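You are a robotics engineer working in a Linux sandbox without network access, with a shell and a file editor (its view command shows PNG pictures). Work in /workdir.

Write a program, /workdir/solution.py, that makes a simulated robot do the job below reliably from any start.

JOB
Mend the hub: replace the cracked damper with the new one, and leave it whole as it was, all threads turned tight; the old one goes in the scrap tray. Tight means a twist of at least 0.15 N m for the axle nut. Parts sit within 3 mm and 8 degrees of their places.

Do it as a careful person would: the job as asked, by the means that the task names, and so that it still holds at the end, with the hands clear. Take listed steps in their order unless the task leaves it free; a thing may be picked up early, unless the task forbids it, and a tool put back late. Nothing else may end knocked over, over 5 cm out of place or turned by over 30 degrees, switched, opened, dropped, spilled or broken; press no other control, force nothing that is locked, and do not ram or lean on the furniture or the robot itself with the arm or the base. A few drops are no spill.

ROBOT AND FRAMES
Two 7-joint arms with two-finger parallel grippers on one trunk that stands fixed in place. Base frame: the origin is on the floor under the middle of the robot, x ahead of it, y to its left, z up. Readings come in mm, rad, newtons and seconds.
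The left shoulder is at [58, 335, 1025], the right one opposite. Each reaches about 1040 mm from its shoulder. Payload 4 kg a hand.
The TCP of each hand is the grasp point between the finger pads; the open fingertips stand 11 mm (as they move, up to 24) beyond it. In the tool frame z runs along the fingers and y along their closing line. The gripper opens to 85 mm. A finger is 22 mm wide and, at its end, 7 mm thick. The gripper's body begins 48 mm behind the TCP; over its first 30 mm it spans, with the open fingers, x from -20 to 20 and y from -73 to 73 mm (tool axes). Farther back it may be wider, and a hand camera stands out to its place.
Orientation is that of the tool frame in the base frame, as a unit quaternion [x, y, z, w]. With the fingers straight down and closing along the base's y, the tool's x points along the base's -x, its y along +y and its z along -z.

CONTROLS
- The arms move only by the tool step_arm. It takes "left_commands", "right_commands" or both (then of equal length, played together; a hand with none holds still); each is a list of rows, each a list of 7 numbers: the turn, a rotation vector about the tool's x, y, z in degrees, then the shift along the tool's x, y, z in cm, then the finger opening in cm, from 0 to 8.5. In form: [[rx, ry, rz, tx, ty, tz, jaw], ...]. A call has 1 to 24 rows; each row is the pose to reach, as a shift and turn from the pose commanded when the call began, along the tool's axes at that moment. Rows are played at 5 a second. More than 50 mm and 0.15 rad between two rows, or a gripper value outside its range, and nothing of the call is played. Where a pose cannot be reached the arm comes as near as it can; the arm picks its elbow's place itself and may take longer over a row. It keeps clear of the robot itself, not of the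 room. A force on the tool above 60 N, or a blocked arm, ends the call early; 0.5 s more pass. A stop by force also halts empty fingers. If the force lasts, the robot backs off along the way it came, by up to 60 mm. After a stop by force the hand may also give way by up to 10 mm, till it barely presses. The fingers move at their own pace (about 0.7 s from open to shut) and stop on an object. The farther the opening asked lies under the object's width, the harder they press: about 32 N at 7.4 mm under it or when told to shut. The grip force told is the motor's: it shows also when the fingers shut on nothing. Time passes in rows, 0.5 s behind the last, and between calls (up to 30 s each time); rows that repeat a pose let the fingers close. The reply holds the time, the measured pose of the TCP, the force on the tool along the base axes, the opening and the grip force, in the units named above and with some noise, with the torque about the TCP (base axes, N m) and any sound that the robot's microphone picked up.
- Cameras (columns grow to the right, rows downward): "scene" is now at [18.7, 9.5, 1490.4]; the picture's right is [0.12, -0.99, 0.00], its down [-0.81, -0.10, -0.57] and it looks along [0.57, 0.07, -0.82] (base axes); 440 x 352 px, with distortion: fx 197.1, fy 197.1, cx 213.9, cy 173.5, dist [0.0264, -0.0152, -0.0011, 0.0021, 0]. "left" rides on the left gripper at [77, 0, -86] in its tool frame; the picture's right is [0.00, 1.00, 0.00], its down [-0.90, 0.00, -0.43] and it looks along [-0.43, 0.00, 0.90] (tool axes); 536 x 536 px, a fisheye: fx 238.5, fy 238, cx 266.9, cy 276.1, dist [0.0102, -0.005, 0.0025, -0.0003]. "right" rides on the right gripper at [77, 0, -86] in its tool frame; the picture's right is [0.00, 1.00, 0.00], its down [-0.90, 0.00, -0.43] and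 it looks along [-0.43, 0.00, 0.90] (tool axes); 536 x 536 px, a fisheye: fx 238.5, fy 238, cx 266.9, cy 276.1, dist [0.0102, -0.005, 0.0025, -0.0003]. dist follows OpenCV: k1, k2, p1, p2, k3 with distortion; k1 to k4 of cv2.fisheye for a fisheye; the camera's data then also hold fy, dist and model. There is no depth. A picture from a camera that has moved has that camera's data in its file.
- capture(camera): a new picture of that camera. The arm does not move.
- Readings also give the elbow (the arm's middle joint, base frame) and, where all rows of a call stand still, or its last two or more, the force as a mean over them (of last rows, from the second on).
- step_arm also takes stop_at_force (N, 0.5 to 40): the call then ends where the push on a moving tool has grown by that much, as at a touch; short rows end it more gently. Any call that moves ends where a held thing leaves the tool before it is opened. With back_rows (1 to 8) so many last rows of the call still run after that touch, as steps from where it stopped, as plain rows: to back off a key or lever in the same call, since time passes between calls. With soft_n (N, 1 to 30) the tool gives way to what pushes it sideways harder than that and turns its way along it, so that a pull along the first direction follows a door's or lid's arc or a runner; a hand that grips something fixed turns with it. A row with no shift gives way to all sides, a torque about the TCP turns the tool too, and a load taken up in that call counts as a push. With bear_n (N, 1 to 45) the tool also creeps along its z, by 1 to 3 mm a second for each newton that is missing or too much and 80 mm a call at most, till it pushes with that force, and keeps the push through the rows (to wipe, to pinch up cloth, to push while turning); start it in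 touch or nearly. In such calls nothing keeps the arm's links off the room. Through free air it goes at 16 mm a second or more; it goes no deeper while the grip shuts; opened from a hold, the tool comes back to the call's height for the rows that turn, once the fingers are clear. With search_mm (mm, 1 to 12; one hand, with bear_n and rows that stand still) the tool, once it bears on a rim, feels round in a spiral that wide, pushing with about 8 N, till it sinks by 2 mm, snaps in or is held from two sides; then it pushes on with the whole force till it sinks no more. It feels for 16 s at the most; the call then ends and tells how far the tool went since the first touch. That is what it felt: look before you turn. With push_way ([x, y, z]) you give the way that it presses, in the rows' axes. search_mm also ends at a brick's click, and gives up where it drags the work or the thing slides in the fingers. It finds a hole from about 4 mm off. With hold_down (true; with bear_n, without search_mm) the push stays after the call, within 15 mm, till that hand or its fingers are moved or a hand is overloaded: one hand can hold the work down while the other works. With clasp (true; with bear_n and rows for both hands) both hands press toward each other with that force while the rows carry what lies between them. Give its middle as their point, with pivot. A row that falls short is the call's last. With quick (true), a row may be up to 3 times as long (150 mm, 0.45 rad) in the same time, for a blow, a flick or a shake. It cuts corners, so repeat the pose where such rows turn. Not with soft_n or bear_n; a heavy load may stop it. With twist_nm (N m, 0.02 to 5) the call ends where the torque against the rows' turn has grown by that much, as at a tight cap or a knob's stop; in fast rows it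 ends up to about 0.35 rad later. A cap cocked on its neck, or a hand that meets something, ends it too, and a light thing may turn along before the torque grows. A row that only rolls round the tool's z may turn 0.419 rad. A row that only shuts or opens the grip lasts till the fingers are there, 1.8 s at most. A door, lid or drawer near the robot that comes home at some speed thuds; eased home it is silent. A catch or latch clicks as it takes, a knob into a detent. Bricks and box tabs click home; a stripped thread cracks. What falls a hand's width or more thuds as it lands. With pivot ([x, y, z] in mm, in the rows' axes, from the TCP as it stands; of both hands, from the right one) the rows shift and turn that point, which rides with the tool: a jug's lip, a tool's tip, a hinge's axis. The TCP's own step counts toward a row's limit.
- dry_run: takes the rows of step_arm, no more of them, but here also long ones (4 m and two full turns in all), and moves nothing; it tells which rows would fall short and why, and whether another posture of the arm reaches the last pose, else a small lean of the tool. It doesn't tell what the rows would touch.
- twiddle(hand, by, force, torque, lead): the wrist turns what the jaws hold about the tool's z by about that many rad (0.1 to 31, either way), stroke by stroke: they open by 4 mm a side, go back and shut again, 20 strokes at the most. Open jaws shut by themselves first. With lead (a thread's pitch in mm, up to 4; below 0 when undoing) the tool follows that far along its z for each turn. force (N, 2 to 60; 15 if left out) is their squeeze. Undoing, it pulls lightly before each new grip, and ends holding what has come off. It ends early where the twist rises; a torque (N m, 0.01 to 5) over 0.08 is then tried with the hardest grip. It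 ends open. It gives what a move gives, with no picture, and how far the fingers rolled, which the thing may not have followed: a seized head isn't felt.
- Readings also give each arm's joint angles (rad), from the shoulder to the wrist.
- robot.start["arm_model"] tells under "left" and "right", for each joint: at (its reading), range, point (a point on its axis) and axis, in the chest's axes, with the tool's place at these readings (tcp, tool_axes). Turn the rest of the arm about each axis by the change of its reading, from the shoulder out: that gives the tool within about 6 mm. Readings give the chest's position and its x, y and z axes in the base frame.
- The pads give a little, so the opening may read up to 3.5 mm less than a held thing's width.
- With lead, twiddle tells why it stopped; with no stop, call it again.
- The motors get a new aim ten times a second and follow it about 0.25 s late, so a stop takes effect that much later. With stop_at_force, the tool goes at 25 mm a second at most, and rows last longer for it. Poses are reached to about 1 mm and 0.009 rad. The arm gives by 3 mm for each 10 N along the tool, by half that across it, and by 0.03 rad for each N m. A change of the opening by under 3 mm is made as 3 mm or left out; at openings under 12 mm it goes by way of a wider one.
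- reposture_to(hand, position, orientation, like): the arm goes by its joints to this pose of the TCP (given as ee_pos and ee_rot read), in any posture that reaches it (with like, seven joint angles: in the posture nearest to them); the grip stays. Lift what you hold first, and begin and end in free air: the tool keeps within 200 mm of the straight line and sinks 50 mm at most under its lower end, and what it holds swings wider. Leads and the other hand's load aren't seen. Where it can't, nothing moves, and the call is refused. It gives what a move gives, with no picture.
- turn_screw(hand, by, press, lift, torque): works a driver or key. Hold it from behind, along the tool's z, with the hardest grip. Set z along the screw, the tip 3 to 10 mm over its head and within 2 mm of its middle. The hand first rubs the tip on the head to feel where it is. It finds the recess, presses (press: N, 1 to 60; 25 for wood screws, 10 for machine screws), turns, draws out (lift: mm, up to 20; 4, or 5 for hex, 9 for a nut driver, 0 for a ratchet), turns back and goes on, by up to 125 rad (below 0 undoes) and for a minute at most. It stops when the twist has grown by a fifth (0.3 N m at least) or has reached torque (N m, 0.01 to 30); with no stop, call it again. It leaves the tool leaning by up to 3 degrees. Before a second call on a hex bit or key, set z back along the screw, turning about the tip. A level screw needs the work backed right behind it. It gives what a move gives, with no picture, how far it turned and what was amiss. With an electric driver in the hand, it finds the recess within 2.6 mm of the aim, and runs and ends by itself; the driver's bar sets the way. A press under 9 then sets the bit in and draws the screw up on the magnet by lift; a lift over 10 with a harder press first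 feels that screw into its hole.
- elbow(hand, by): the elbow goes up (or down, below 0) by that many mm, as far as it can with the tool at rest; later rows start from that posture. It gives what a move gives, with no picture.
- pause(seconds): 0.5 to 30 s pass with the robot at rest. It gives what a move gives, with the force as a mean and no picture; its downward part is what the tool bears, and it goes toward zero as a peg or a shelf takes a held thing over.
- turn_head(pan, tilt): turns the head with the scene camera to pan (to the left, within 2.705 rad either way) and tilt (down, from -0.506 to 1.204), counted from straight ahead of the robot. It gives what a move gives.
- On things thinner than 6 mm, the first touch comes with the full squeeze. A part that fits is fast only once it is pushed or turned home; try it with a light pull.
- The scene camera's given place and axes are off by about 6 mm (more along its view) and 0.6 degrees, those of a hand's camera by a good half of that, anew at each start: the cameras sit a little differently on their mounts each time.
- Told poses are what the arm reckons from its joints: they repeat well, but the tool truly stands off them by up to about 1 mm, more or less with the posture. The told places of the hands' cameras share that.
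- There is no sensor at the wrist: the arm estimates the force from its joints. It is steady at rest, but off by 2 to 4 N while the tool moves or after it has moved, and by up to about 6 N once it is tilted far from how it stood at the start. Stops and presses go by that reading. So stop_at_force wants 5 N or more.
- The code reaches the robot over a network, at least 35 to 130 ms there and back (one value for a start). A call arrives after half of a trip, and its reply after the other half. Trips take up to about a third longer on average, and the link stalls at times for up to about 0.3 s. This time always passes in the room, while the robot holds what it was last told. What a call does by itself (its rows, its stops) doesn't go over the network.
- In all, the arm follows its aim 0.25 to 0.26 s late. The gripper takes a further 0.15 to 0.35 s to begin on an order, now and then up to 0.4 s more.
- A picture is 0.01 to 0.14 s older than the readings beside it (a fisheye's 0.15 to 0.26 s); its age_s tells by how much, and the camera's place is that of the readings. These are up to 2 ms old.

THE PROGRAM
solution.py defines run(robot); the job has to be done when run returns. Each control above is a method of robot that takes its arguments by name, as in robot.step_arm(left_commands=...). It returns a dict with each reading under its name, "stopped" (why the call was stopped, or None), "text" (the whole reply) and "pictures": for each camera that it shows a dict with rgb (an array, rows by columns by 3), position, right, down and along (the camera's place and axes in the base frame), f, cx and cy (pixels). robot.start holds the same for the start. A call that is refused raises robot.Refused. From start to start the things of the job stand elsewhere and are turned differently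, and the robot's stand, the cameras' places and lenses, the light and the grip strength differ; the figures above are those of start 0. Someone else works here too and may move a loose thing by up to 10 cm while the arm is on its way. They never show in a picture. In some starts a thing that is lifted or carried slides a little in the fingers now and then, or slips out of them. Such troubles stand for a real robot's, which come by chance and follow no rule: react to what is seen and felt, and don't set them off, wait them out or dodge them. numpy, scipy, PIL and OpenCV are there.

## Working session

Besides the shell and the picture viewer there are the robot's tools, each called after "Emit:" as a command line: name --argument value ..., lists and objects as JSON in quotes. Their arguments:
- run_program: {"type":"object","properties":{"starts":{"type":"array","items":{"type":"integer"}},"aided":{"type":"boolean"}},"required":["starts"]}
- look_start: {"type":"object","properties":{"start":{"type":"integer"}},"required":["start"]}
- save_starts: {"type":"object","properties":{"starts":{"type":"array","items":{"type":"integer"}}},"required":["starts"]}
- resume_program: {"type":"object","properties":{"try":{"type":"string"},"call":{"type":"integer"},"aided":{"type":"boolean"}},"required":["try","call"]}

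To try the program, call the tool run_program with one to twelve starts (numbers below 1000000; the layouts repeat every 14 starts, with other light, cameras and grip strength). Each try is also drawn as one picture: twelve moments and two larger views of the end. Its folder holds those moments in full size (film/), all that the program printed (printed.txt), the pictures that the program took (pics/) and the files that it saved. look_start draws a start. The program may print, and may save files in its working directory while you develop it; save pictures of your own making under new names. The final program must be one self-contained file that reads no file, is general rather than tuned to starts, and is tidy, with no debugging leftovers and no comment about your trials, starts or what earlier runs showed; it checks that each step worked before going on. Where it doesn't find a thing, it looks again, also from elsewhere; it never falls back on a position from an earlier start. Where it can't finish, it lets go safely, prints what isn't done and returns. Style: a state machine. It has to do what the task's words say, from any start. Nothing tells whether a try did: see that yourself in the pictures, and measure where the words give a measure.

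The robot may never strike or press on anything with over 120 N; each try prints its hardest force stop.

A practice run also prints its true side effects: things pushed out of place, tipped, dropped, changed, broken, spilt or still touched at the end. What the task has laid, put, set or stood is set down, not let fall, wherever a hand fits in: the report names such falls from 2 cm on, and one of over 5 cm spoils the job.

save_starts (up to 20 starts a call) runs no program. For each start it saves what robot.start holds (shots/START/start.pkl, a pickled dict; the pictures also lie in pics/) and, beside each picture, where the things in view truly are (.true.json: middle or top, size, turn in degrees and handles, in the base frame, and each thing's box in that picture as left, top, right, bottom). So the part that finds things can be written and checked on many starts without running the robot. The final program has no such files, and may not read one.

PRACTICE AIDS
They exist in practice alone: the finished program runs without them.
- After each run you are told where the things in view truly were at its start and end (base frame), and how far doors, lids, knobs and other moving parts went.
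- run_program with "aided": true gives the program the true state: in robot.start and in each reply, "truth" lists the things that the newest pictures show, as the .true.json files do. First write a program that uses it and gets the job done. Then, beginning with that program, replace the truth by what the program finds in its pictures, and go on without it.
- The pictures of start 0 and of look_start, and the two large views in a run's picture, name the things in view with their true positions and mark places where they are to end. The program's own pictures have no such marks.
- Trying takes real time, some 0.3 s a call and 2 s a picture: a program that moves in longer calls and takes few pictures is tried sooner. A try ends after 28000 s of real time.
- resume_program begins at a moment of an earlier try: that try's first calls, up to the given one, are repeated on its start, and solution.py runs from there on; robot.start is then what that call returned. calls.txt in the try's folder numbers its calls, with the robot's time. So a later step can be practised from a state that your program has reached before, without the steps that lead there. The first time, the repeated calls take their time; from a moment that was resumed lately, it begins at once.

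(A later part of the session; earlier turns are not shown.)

View /workdir/dev/m_right.png

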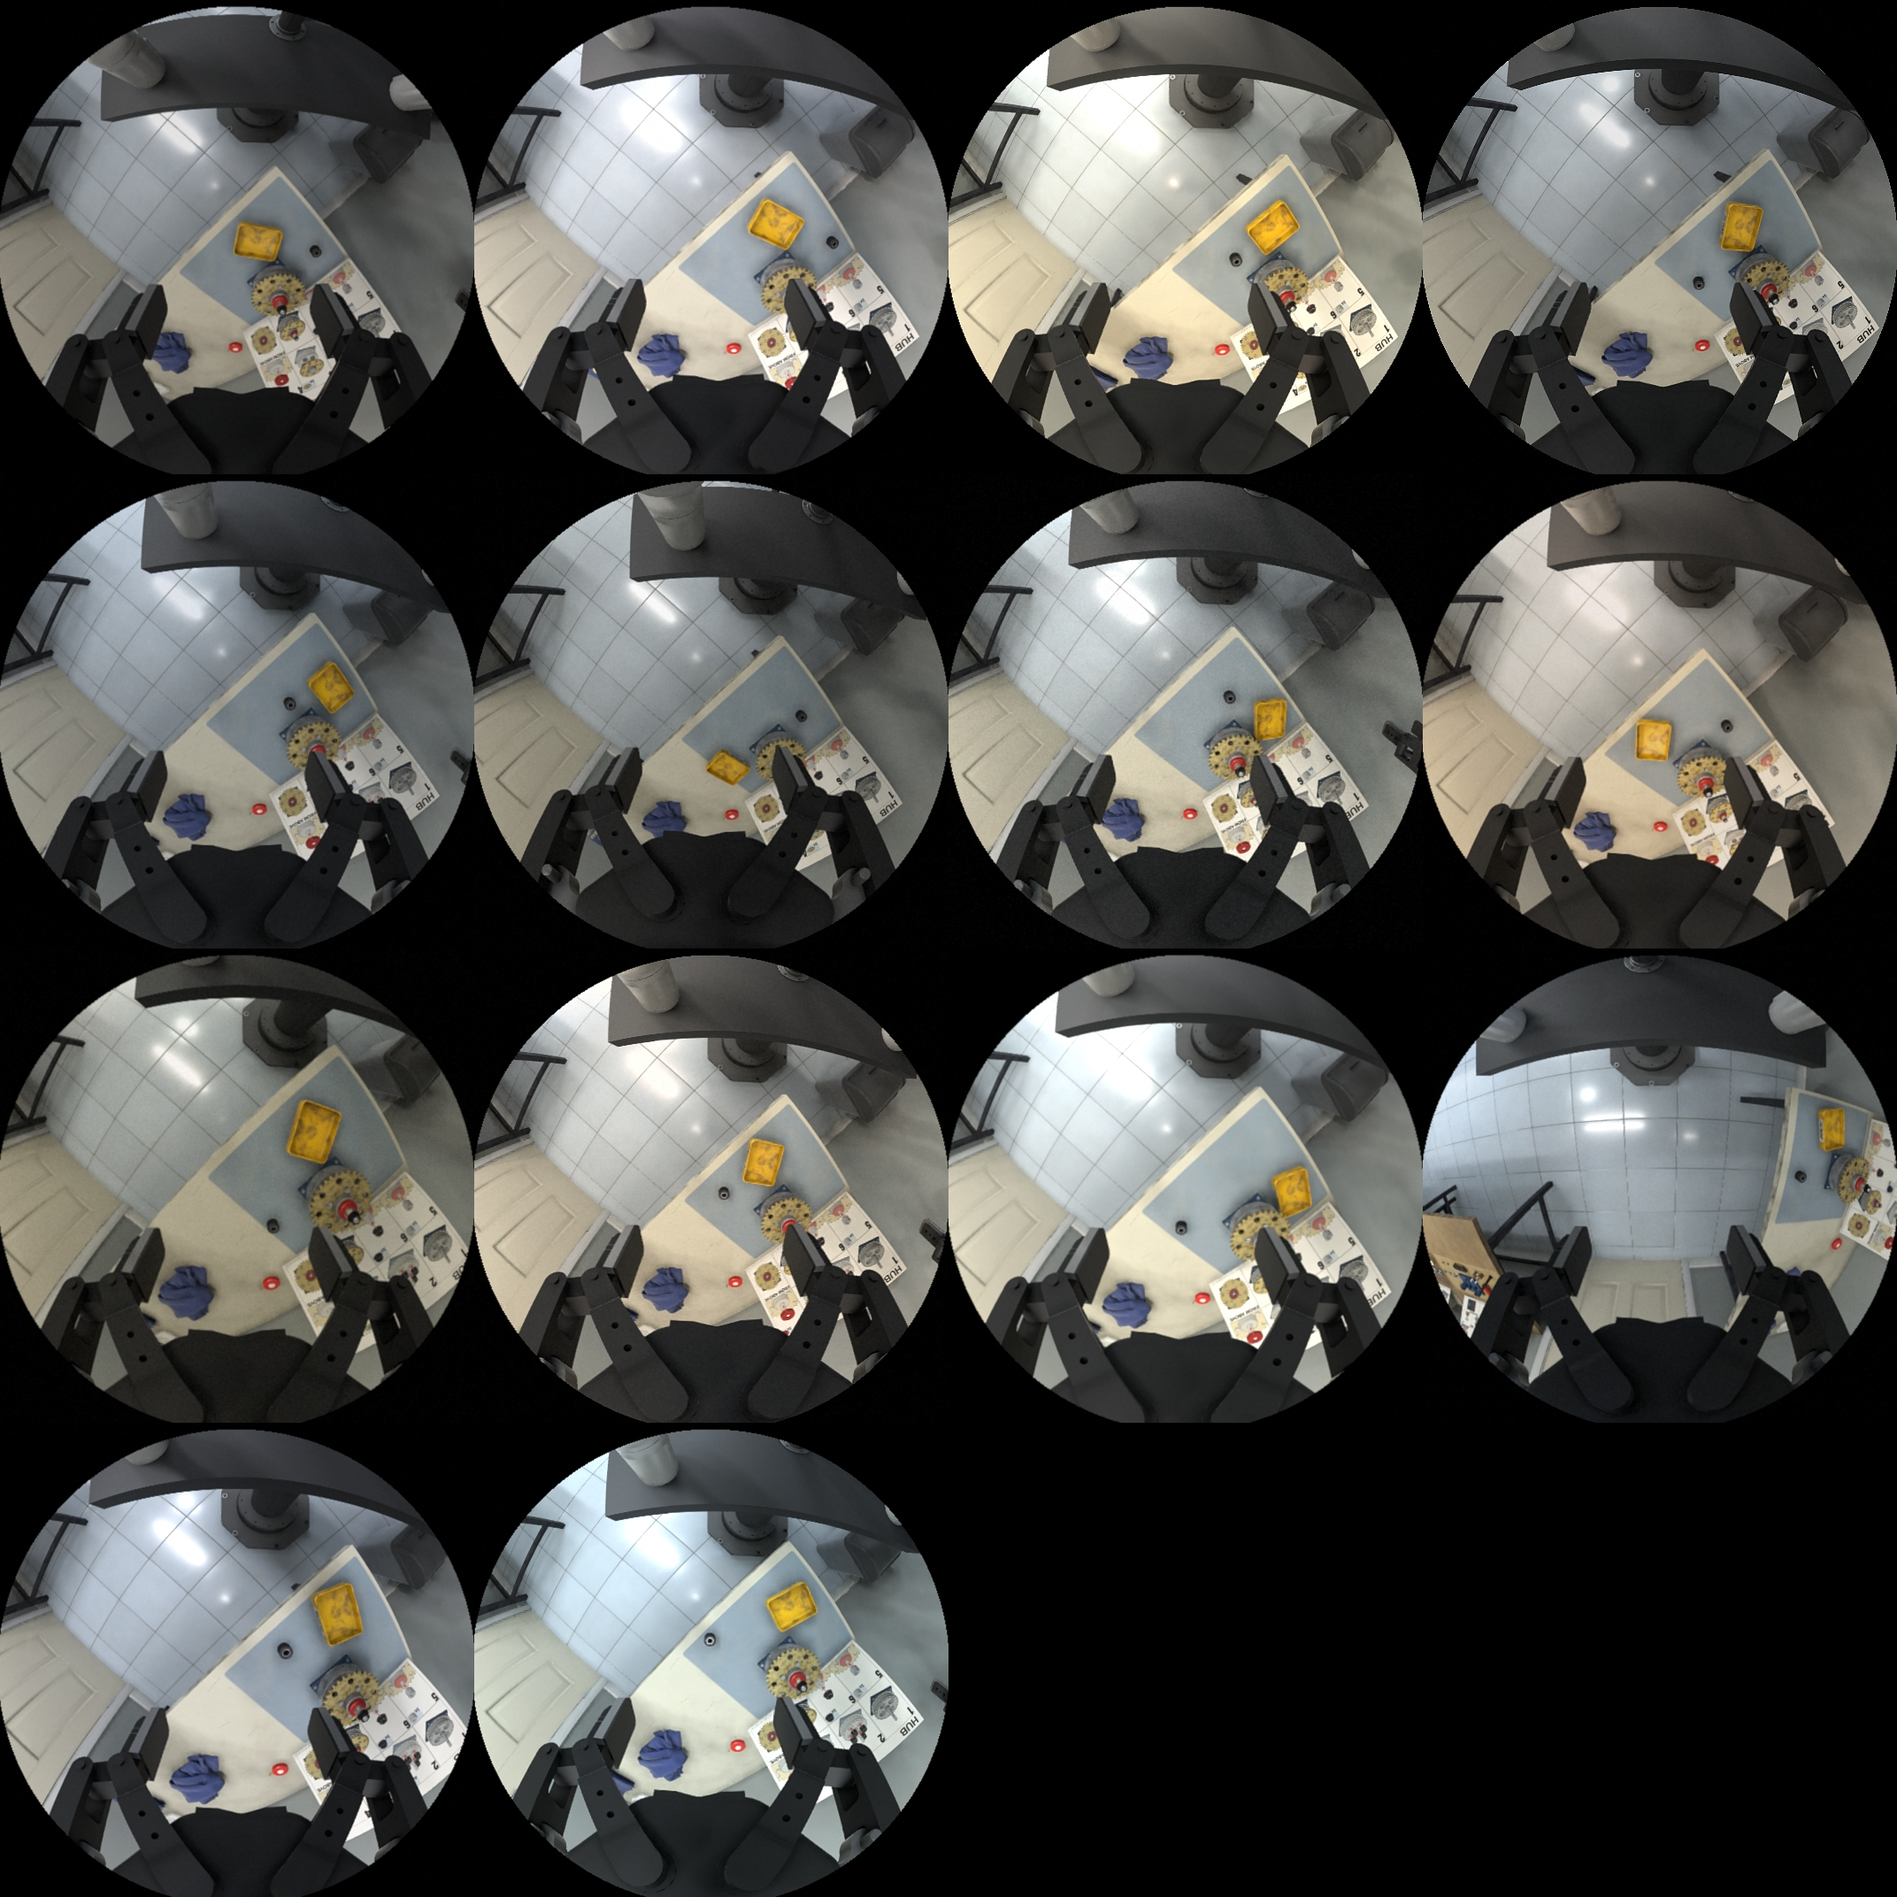

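View /workdir/dev/m_scene.png

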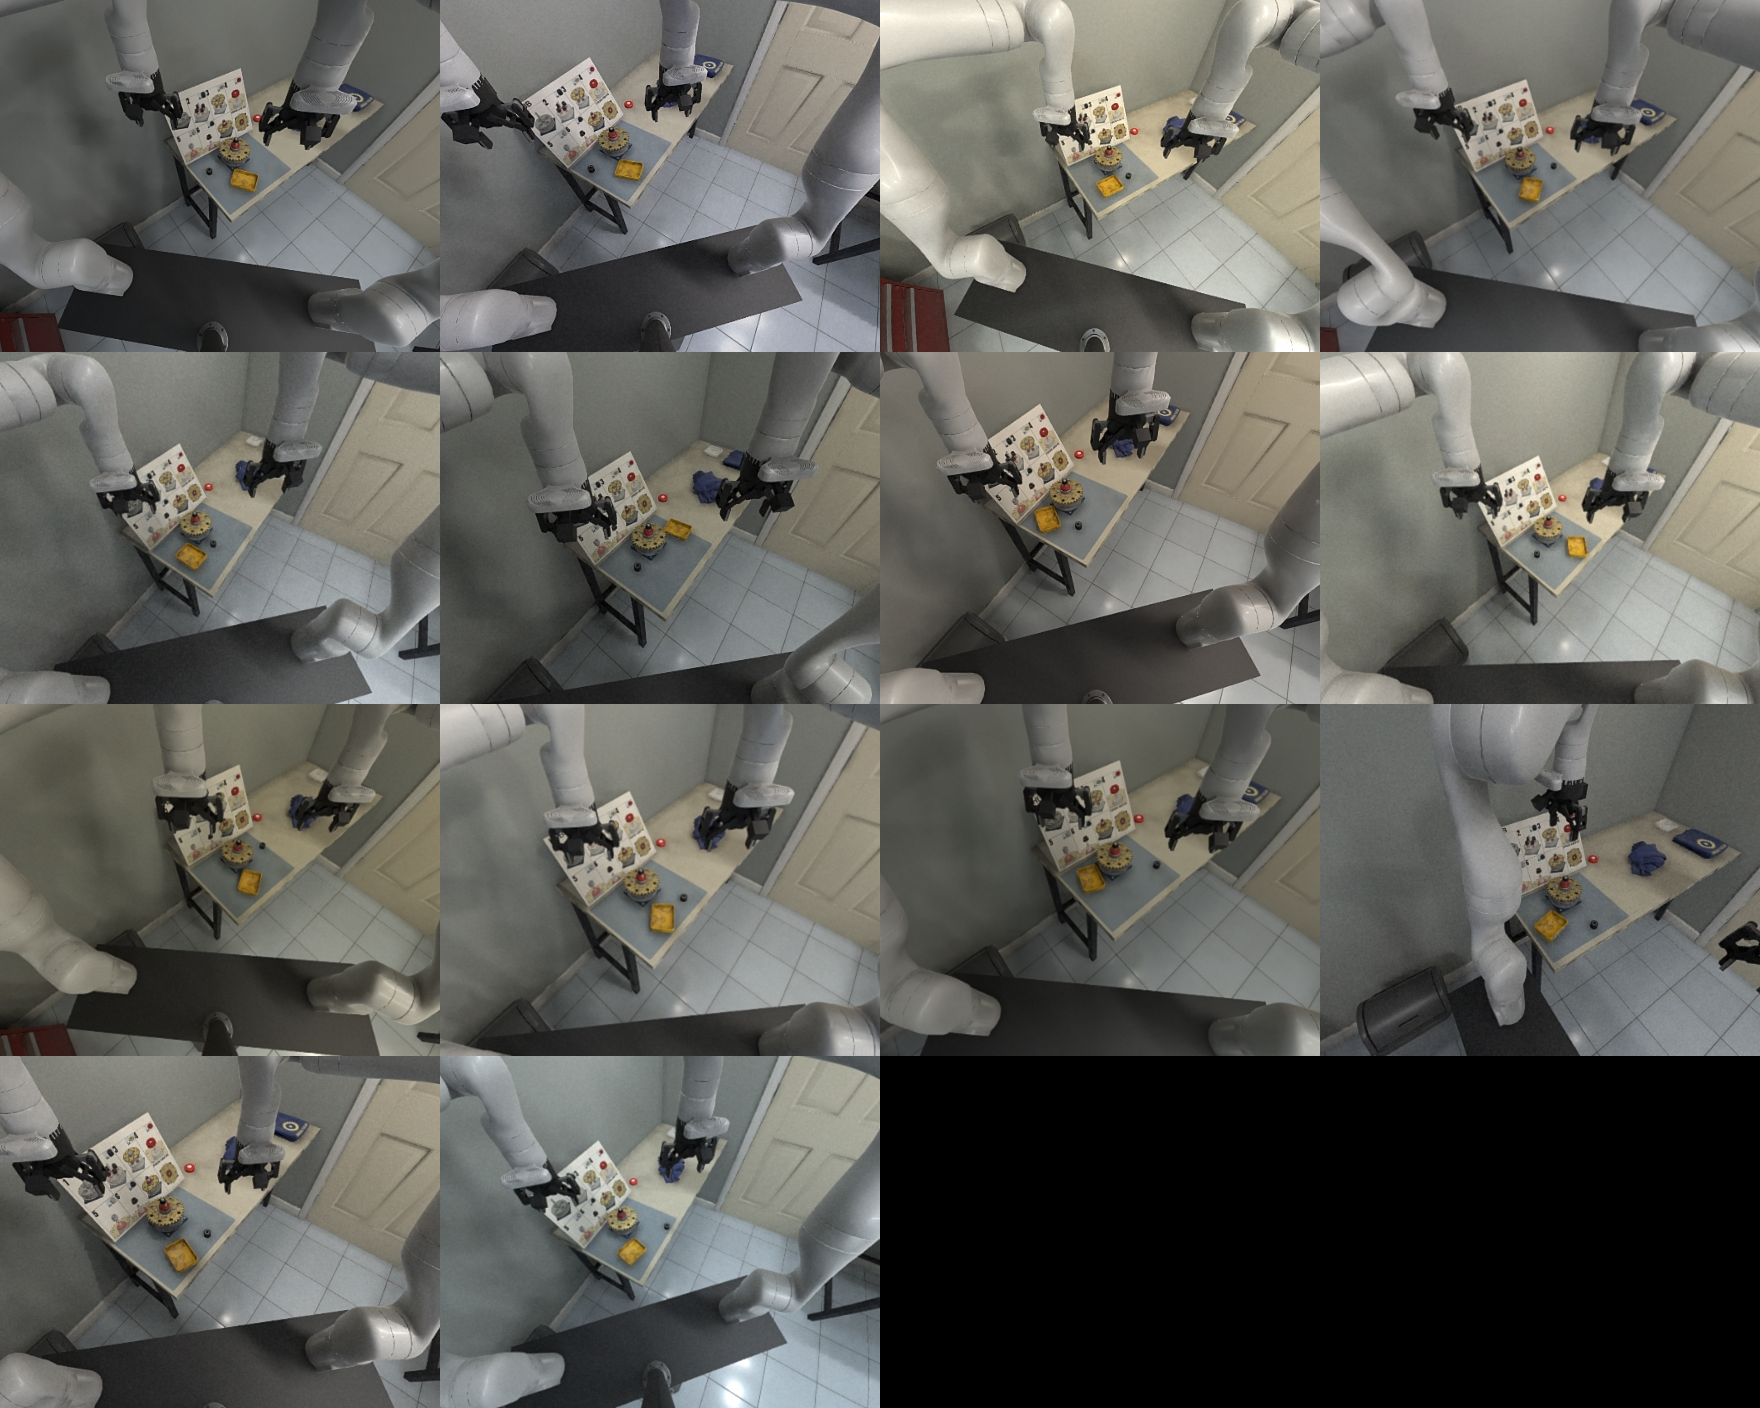

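```bash
cd /workdir; cat > dev/lib0.py <<'E'
import numpy as np, pickle, json
from scipy.spatial.transform import Rotation as Rot
def down(psi, pitch=0.0):
    c,s=np.cos(np.radians(psi)),np.sin(np.radians(psi))
    R=np.array([[-c,-s,0],[-s,c,0],[0,0,-1.0]])
    return R@Rot.from_euler('y',pitch,degrees=True).as_matrix()
class A:
    def __init__(s,robot,hand):
        s.r=robot; s.h=hand; s.last=robot.start; s.jaw=s.last[hand+'_gripper_width']; s.jaw=min(s.jaw,85); s.n=0
    @property
    def p(s): return np.array(s.last[s.h+'_ee_pos'],float)
    @property
    def R(s): return Rot.from_quat(s.last[s.h+'_ee_rot']).as_matrix()
    def rep(s,tag=''):
        l=s.last;h=s.h
        x=s.R
        print(tag,'t',l['clock'],'p',l[h+'_ee_pos'],'psi %.1f'%np.degrees(np.arctan2(-x[1,0],-x[0,0])),'z',np.round(x[:,2],3),'F',l[h+'_force'],'T',l[h+'_wrist_torque'],'w',l[h+'_gripper_width'],'g',l[h+'_grip_force'],'j',l[h+'_joint angles'],'stop',l['stopped'])
        ex=[t for t in l['text'].split('\n') if not t.startswith(('left_','right_','clock','chest','head'))]
        if ex: print('     ',ex)
    def step(s,rows,**k):
        s.last=s.r.step_arm(**{s.h+'_commands':rows},**k); return s.last
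    def go(s,p=None,R=None,jaw=None,v=40,w=0.13,hold=0,tag='',**k):
        p=s.p if p is None else np.array(p,float); R=s.R if R is None else R
        if jaw is not None: s.jaw=jaw
        while True:
            d=s.R.T@(p-s.p); rv=Rot.from_matrix(s.R.T@R).as_rotvec()
            n=int(max(1,np.ceil(np.linalg.norm(d)/v),np.ceil(np.linalg.norm(rv)/w)))
            m=min(n,24-hold)
            rows=[[*map(float,np.degrees(rv)*i/n),*map(float,d*i/n/10),s.jaw/10] for i in range(1,m+1)]
            if m==n: rows+=[rows[-1]]*hold
            s.step(rows,**k)
            if m==n or s.last['stopped']: break
        s.rep('go '+tag); return s.last
    def grip(s,jaw,tag=''):
        s.jaw=jaw; s.step([[0,0,0,0,0,0,jaw/10]]*2); s.rep('grip '+tag)
    def shot(s,name,cam=None):
        cam=cam or s.h
        r=s.r.capture(camera=cam); s.last=r
        pickle.dump(r,open(f'{name}.pkl','wb')); return r
def truth(r,name):
    for t in r.get('truth',[]) if not isinstance(r.get('truth'),dict) else r['truth']['things']:
        if t['name']==name and 'centre' in t: return t
E
cat > dev/e1.py <<'E'
def run(robot):
    print(robot.start.keys()); print(robot.start['truth'])
    a=A(robot,'right'); l=A(robot,'left')
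    l.go([350,400,1150])
    a.last=l.last
    H=np.array([627,-12,0.]); u=np.array([.7071,.7071,0]); v=np.array([-.7071,.7071,0])
    a.go(H-60*u+[0,0,1050],down(45))
    a.shot('a0')
    for i,s in enumerate([-120,0,120]):
        a.go(H+60*u+s*v+[0,0,990],down(45,-30)); a.shot(f'l{i}')
    a.go(H-20*u+[0,0,1000],down(45))
    a.go(H+[0,0,920],down(45)); a.shot('h0')
    a.go(H+[0,0,890],down(45)); a.shot('h1')
    a.go(H+[0,0,920]+77*u,down(45)); a.shot('h2')
    a.go(H+[0,0,920],down(45))
    a.go(H+[0,0,900]-40*u,down(45,-20)); a.shot('h3')
    a.go(H+[0,0,850]-90*u,down(45,-30)); r=a.shot('h4')
    print(r['truth'])
    a.go(H+[0,0,1000]-90*u,down(45))
E
cat dev/lib0.py dev/e1.py > solution.py
```

```text
(no output)
```

Emit:
run_program --starts '[0]' --aided true

```text
start 0: the program crashed; ended at 6 s after 3 calls; force stops 0; side effects: none; picture: runs/003_start0/film.png
truly, at the start (base frame, mm): damper middle [526.0, 91.0, 752.0], turned -132.0 degrees; sprocket carrier middle [627.0, -12.0, 809.0], turned -45.0 degrees; dust shield middle [627.0, -12.0, 835.0], turned -45.0 degrees; axle spacer middle [627.0, -12.0, 850.0], turned -45.0 degrees; axle nut middle [627.0, -12.0, 866.0], turned -45.0 degrees; scrap tray top [497.0, -68.0, 744.0], turned 79.0 degrees; scrap tray middle [497.0, -68.0, 753.0], turned 79.0 degrees
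truly, at the end (base frame, mm): damper middle [526.0, 91.0, 752.0], turned -132.0 degrees; sprocket carrier middle [627.0, -12.0, 809.0], turned -45.0 degrees; dust shield middle [627.0, -12.0, 835.0], turned -45.0 degrees; axle spacer middle [627.0, -12.0, 850.0], turned -45.0 degrees; axle nut middle [627.0, -12.0, 866.0], turned -45.0 degrees; scrap tray top [497.0, -68.0, 744.0], turned 79.0 degrees; scrap tray middle [497.0, -68.0, 753.0], turned 79.0 degrees; leaflet middle [765.0, 119.0, 873.0], turned -47.0 degrees
t_ee_rot', 'left_force', 'left_wrist_torque', 'left_gripper_width', 'left_grip_force', 'left_joint angles', 'left_elbow', 'right_ee_pos', 'right_ee_rot', 'right_force', 'right_wrist_torque', 'right_gripper_width', 'right_grip_force', 'right_joint angles', 'right_elbow', 'chest position', 'chest axes', 'head pan, tilt', 'truth', 'pictures', 'arm_model'])
[{'name': 'damper', 'centre': [526.0, 91.0, 752.0], 'size': [28.0, 28.0, 24.0], 'yaw': -132.0, 'tilt': 0, 'foot_top_z': [740.0, 764.0]}, {'name': 'sprocket carrier', 'centre': [627.0, -12.0, 809.0], 'size': [142.0, 142.0, 42.0], 'yaw': -45.0, 'tilt': 0, 'foot_top_z': [788.0, 830.0]}, {'name': 'dust shield', 'centre': [627.0, -12.0, 835.0], 'size': [40.0, 40.0, 10.0], 'yaw': -45.0, 'tilt': 0, 'foot_top_z': [830.0, 840.0]}, {'name': 'axle spacer', 'centre': [627.0, -12.0, 850.0], 'size': [23.0, 23.0, 19.0], 'yaw': -45.0, 'tilt': 0, 'foot_top_z': [840.0, 859.0]}, {'name': 'axle nut', 'centre': [627.0, -12.0, 866.0], 'size': [26.0, 26.0, 13.0], 'yaw': -45.0, 'tilt': 0, 'foot_top_z': [859.0, 872.0]}, {'name': 'scrap tray', 'top': [497.0, -68.0, 744.0], 'size': [100.0, 74.0], 'yaw': 79.0}, {'name': 'scrap tray', 'centre': [497.0, -68.0, 753.0], 'size': [110.0, 85.0, 26.0], 'yaw': 79.0, 'tilt': 0, 'foot_top_z':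 [740.0, 766.0]}]
go  t 3.1 p [350.0, 400.4, 1150.1] psi -0.1 z [ 0.006 -0.004 -1.   ] F [-0.7, -2.1, 0.3] T [0.36, -0.18, 0.05] w 85.3 g 0.0 j [-1.609, 0.333, -1.803, 1.539, 0.323, 1.67, 2.971] stop None
      ["left joints allow a turn about the tool's z of: [0.698, -6.283]"]
go  t 5.6 p [585.3, -54.7, 1051.1] psi 44.9 z [-0.001  0.002 -1.   ] F [0.0, 0.5, 0.6] T [-0.04, 0.07, -0.06] w 85.3 g 0.0 j [0.15, 0.929, -1.197, 0.752, 0.873, 1.808, 3.061] stop None
      ["right joints allow a turn about the tool's z of: [6.283, 0.0]"]
Traceback (most recent call last):
  File "solution.py", line 52, in run
    a.go(H+60*u+s*v+[0,0,990],down(45,-30)); a.shot(f'l{i}')
    ~~~~^^^^^^^^^^^^^^^^^^^^^^^^^^^^^^^^^^^
  File "solution.py", line 26, in go
    d=s.R.T@(p-s.p); rv=Rot.from_matrix(s.R.T@R).as_rotvec()
      ^^^
  File "solution.py", line 13, in R
    def R(s): return Rot.from_quat(s.last[s.h+'_ee_rot']).as_matrix()
                                   ~~~~~~^^^^^^^^^^^^^^^
KeyError: 'right_ee_rot'
```

```bash
cd /workdir; python3 - <<'E'
s=open('dev/lib0.py').read()
s=s.replace("r=s.r.capture(camera=cam); s.last=r\n        pickle.dump(r,","r=s.r.capture(camera=cam); r['state']={k:v for k,v in s.last.items() if k!='pictures'}\n        pickle.dump(r,")
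open('dev/lib0.py','w').write(s)
s=open('dev/e1.py').read()
s=s.replace("print(robot.start.keys()); print(robot.start['truth'])","pass").replace("a=A(robot,'right'); l=A(robot,'left')","a=A(robot,'left'); l=A(robot,'right')").replace("[350,400,1150]","[350,-400,1150]")
s=s.replace("print(r['truth'])","print(r['text'],r.keys())")
open('dev/e1.py','w').write(s)
E
cat dev/lib0.py dev/e1.py > solution.py
```

```text
(no output)
```

Emit:
run_program --starts '[0]' --aided true

```text
start 0: the program ran to its end; ended at 23 s after 22 calls; force stops 0; side effects: none; picture: runs/004_start0/film.png
truly, at the start (base frame, mm): damper middle [526.0, 91.0, 752.0], turned -132.0 degrees; sprocket carrier middle [627.0, -12.0, 809.0], turned -45.0 degrees; dust shield middle [627.0, -12.0, 835.0], turned -45.0 degrees; axle spacer middle [627.0, -12.0, 850.0], turned -45.0 degrees; axle nut middle [627.0, -12.0, 866.0], turned -45.0 degrees; scrap tray top [497.0, -68.0, 744.0], turned 79.0 degrees; scrap tray middle [497.0, -68.0, 753.0], turned 79.0 degrees
truly, at the end (base frame, mm): damper middle [526.0, 91.0, 752.0], turned -132.0 degrees; sprocket carrier middle [627.0, -12.0, 809.0], turned -45.0 degrees; dust shield middle [627.0, -12.0, 835.0], turned -45.0 degrees; axle spacer middle [627.0, -12.0, 850.0], turned -45.0 degrees; axle nut middle [627.0, -12.0, 866.0], turned -45.0 degrees; scrap tray top [497.0, -68.0, 744.0], turned 79.0 degrees; scrap tray middle [497.0, -68.0, 753.0], turned 79.0 degrees; leaflet middle [765.0, 119.0, 873.0], turned -47.0 degrees; red tape measure middle [928.0, -126.0, 749.0], turned -20.0 degrees
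None
      ["left joints allow a turn about the tool's z of: [1.571, -4.887]"]
go  t 10.8 p [585.8, 114.6, 989.2] psi 45.0 z [ 0.355  0.35  -0.867] F [-1.3, 0.0, 0.2] T [0.04, -0.06, -0.05] w 85.3 g 0.2 j [0.52, 0.609, -0.241, 1.349, 0.702, 1.243, 1.389] stop None
      ["left joints allow a turn about the tool's z of: [1.745, -5.585]"]
go  t 13.2 p [612.6, -25.4, 1000.7] psi 45.0 z [-0.     0.006 -1.   ] F [-1.4, -1.8, 0.1] T [0.19, -0.27, 0.08] w 85.3 g 0.1 j [0.496, 0.998, -0.403, 0.431, 0.346, 1.745, 1.695] stop None
      ["left joints allow a turn about the tool's z of: [1.396, -4.887]"]
go  t 14.5 p [627.2, -12.0, 918.8] psi 45.0 z [-0.003  0.003 -1.   ] F [0.0, -1.4, 0.5] T [0.25, -0.12, -0.03] w 85.3 g 0.0 j [0.426, 1.016, -0.407, 0.67, 0.344, 1.503, 1.682] stop None
      ["left joints allow a turn about the tool's z of: [1.396, -5.061]"]
go  t 15.5 p [626.8, -11.6, 889.4] psi 44.9 z [-0.002 -0.001 -1.   ] F [-0.5, -0.7, 0.3] T [0.15, -0.16, 0.11] w 85.3 g 0.1 j [0.414, 1.026, -0.405, 0.745, 0.347, 1.417, 1.67] stop None
      ["left joints allow a turn about the tool's z of: [1.571, -5.061]"]
go  t 17.1 p [680.5, 42.4, 921.0] psi 45.4 z [ 0.005 -0.002 -1.   ] F [-0.3, -0.2, -0.3] T [0.06, -0.26, 0.09] w 85.3 g 0.1 j [0.349, 1.091, -0.396, 0.49, 0.349, 1.587, 1.819] stop None
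      ["left joints allow a turn about the tool's z of: [1.222, -5.061]"]
go  t 18.9 p [627.8, -12.0, 919.1] psi 44.9 z [-0.002 -0.001 -1.   ] F [-0.9, -1.4, 0.2] T [0.28, -0.27, 0.06] w 85.3 g 0.1 j [0.424, 1.014, -0.403, 0.67, 0.339, 1.499, 1.686] stop None
      ["left joints allow a turn about the tool's z of: [1.396, -5.061]"]
go  t 20.2 p [598.7, -40.3, 900.3] psi 44.6 z [ 0.242  0.244 -0.939] F [-0.8, -1.0, 1.3] T [0.16, -0.09, -0.03] w 85.3 g 0.0 j [0.675, 0.956, -0.236, 0.887, 0.557, 1.361, 1.417] stop None
      ["left joints allow a turn about the tool's z of: [1.745, -4.887]"]
go  t 21.3 p [563.8, -75.8, 850.3] psi 45.5 z [ 0.352  0.351 -0.868] F [-1.1, -0.8, 0.1] T [0.16, -0.09, 0.15] w 85.3 g 0.1 j [0.845, 1.035, -0.176, 0.948, 0.688, 1.326, 1.18] stop None
      ["left joints allow a turn about the tool's z of: [1.92, -4.887]"]
taken dict_keys(['stopped', 'text', 'taken', 'truth', 'pictures', 'state'])
go  t 22.9 p [561.9, -76.4, 999.4] psi 44.7 z [-0.001  0.002 -1.   ] F [-0.1, -1.4, -1.2] T [0.21, -0.12, 0.08] w 85.3 g 0.0 j [0.574, 0.942, -0.424, 0.562, 0.342, 1.676, 1.566] stop None
      ["left joints allow a turn about the tool's z of: [1.571, -4.887]"]
```

```bash
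cd /workdir; ls runs/004_start0 runs/004_start0/pics; cat runs/004_start0/calls.txt | cut -c1-150 | head -30; cat > dev/vw.py <<'E'
import numpy as np, cv2, pickle, sys
from PIL import Image
def project(c,P):
    P=np.asarray(P,float)-c['position']
    x=P@c['right'];y=P@c['down'];z=P@c['along']
    d=c['dist']
    if c['model']=='fisheye':
        r=np.hypot(x,y)+1e-9; t=np.arctan2(r,z); t2=t*t
        td=t*(1+t2*(d[0]+t2*(d[1]+t2*(d[2]+t2*d[3]))))
        return np.stack([c['cx']+c['f']*td*x/r,c['cy']+c['fy']*td*y/r],-1)
    x=x/z;y=y/z;r2=x*x+y*y;k=1+r2*(d[0]+r2*(d[1]+r2*d[4]))
    return np.stack([c['cx']+c['f']*(x*k+2*d[2]*x*y+d[3]*(r2+2*x*x)),c['cy']+c['fy']*(y*k+d[2]*(r2+2*y*y)+2*d[3]*x*y)],-1)
def ray(c,uv):
    uv=np.asarray(uv,float);x=(uv[...,0]-c['cx'])/c['f'];y=(uv[...,1]-c['cy'])/c['fy'];td=np.hypot(x,y)+1e-9;t=td.copy();d=c['dist']
    for _ in range(8):
        t2=t*t;t=td/(1+t2*(d[0]+t2*(d[1]+t2*(d[2]+t2*d[3]))))
    return (np.sin(t)*x/td)[...,None]*c['right']+(np.sin(t)*y/td)[...,None]*c['down']+np.cos(t)[...,None]*c['along']
def load(f):
    r=pickle.load(open(f,'rb')); return list(r['pictures'].values())[0]
def warp(c,P):
    uv=project(c,P).astype(np.float32); return cv2.remap(c['rgb'],uv[...,0],uv[...,1],cv2.INTER_CUBIC)
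def persp(c,target,half,n=600):
    a=np.asarray(target,float)-c['position'];a/=np.linalg.norm(a)
    r=-c['right']; r=r-a*(r@a); r/=np.linalg.norm(r); d=np.cross(a,r)
    g=np.linspace(-half,half,n);X,Y=np.meshgrid(g,g)
    return warp(c,np.asarray(target,float)+X[...,None]*r+Y[...,None]*d)
def ortho(c,ctr,half,n=600):
    g=np.linspace(half,-half,n);Y,X=np.meshgrid(g,g)
    return warp(c,np.stack([ctr[0]+X,ctr[1]+Y,ctr[2]+0*X],-1))
def mont(ims,k,f):
    ims=list(ims)
    while len(ims)%k: ims.append(ims[0]*0)
    Image.fromarray(np.vstack([np.hstack(ims[i:i+k]) for i in range(0,len(ims),k)])).save(f)
E
python3 - <<'E'
import sys; sys.path.insert(0,'dev')
from vw import *
R='runs/004_start0/'
mont([load(R+n+'.pkl')['rgb'][::-1,::-1] for n in ['a0','l0','l1','l2','h0','h1','h2','h3','h4']],3,'dev/o.png')
E
```

```text
runs/004_start0:
a0.pkl
calls.txt
film
film.png
h0.pkl
h1.pkl
h2.pkl
h3.pkl
h4.pkl
l0.pkl
l1.pkl
l2.pkl
pics
printed.txt
solution.py

runs/004_start0/pics:
000_left.json
000_left.png
000_right.json
000_right.png
000_scene.json
000_scene.png
004_left.json
004_left.png
006_left.json
006_left.png
008_left.json
008_left.png
010_left.json
010_left.png
014_left.json
014_left.png
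016_left.json
016_left.png
018_left.json
018_left.png
022_left.json
022_left.png
024_left.json
024_left.png
1 3.4 s step_arm
2 6.0 s step_arm
3 6.1 s capture
4 7.0 s step_arm
5 7.1 s capture
6 8.8 s step_arm
7 8.8 s capture
8 10.8 s step_arm
9 10.8 s capture
10 13.2 s step_arm
11 14.5 s step_arm
12 14.5 s capture
13 15.5 s step_arm
14 15.6 s capture
15 17.1 s step_arm
16 17.2 s capture
17 18.9 s step_arm
18 20.2 s step_arm
19 20.2 s capture
20 21.3 s step_arm
21 21.4 s capture
22 22.9 s step_arm
```

View /workdir/dev/o.png

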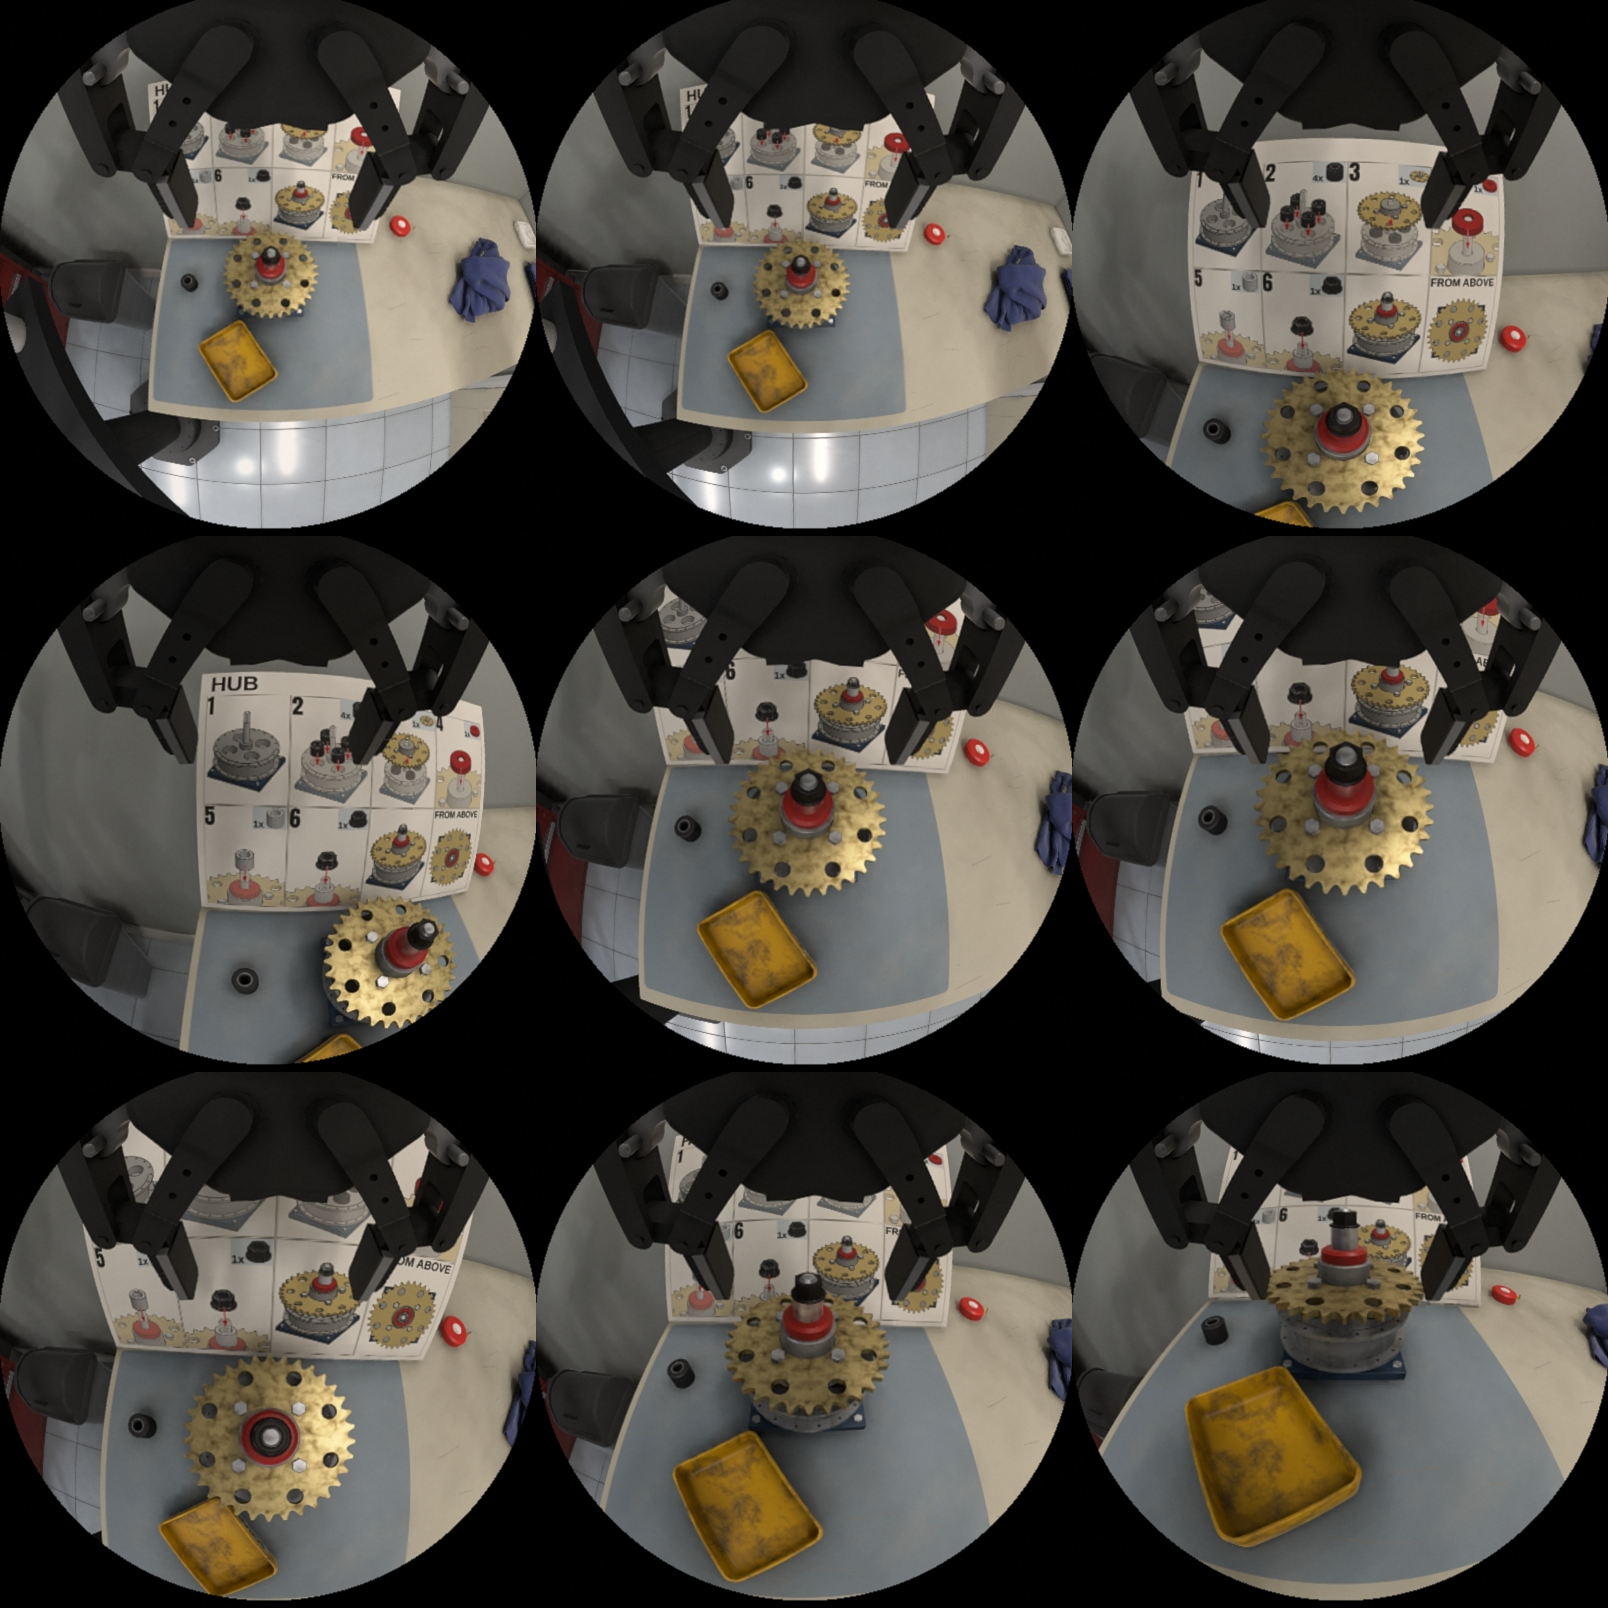

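```bash
cd /workdir; python3 - <<'E'
import sys; sys.path.insert(0,'dev')
from vw import *
R='runs/004_start0/'
a=load(R+'l1.pkl')['rgb'][::-1,::-1][130:380,105:435]
b=load(R+'l2.pkl')['rgb'][::-1,::-1][130:380,180:510]
a=cv2.resize(a,None,fx=3,fy=3,interpolation=cv2.INTER_CUBIC);b=cv2.resize(b,None,fx=3,fy=3,interpolation=cv2.INTER_CUBIC)
mont([a,b],2,'dev/o.png')
mont([persp(load(R+'h4.pkl'),[627,-12,820],85),persp(load(R+'h3.pkl'),[627,-12,840],60),ortho(load(R+'h2.pkl'),[627,-12,810],85),persp(load(R+'h1.pkl'),[627,-12,850],40),persp(load(R+'h4.pkl'),[627,-12,850],40),persp(load(R+'h4.pkl'),[526,91,752],40)],3,'dev/o2.png')
E
```

```text
(no output)
```

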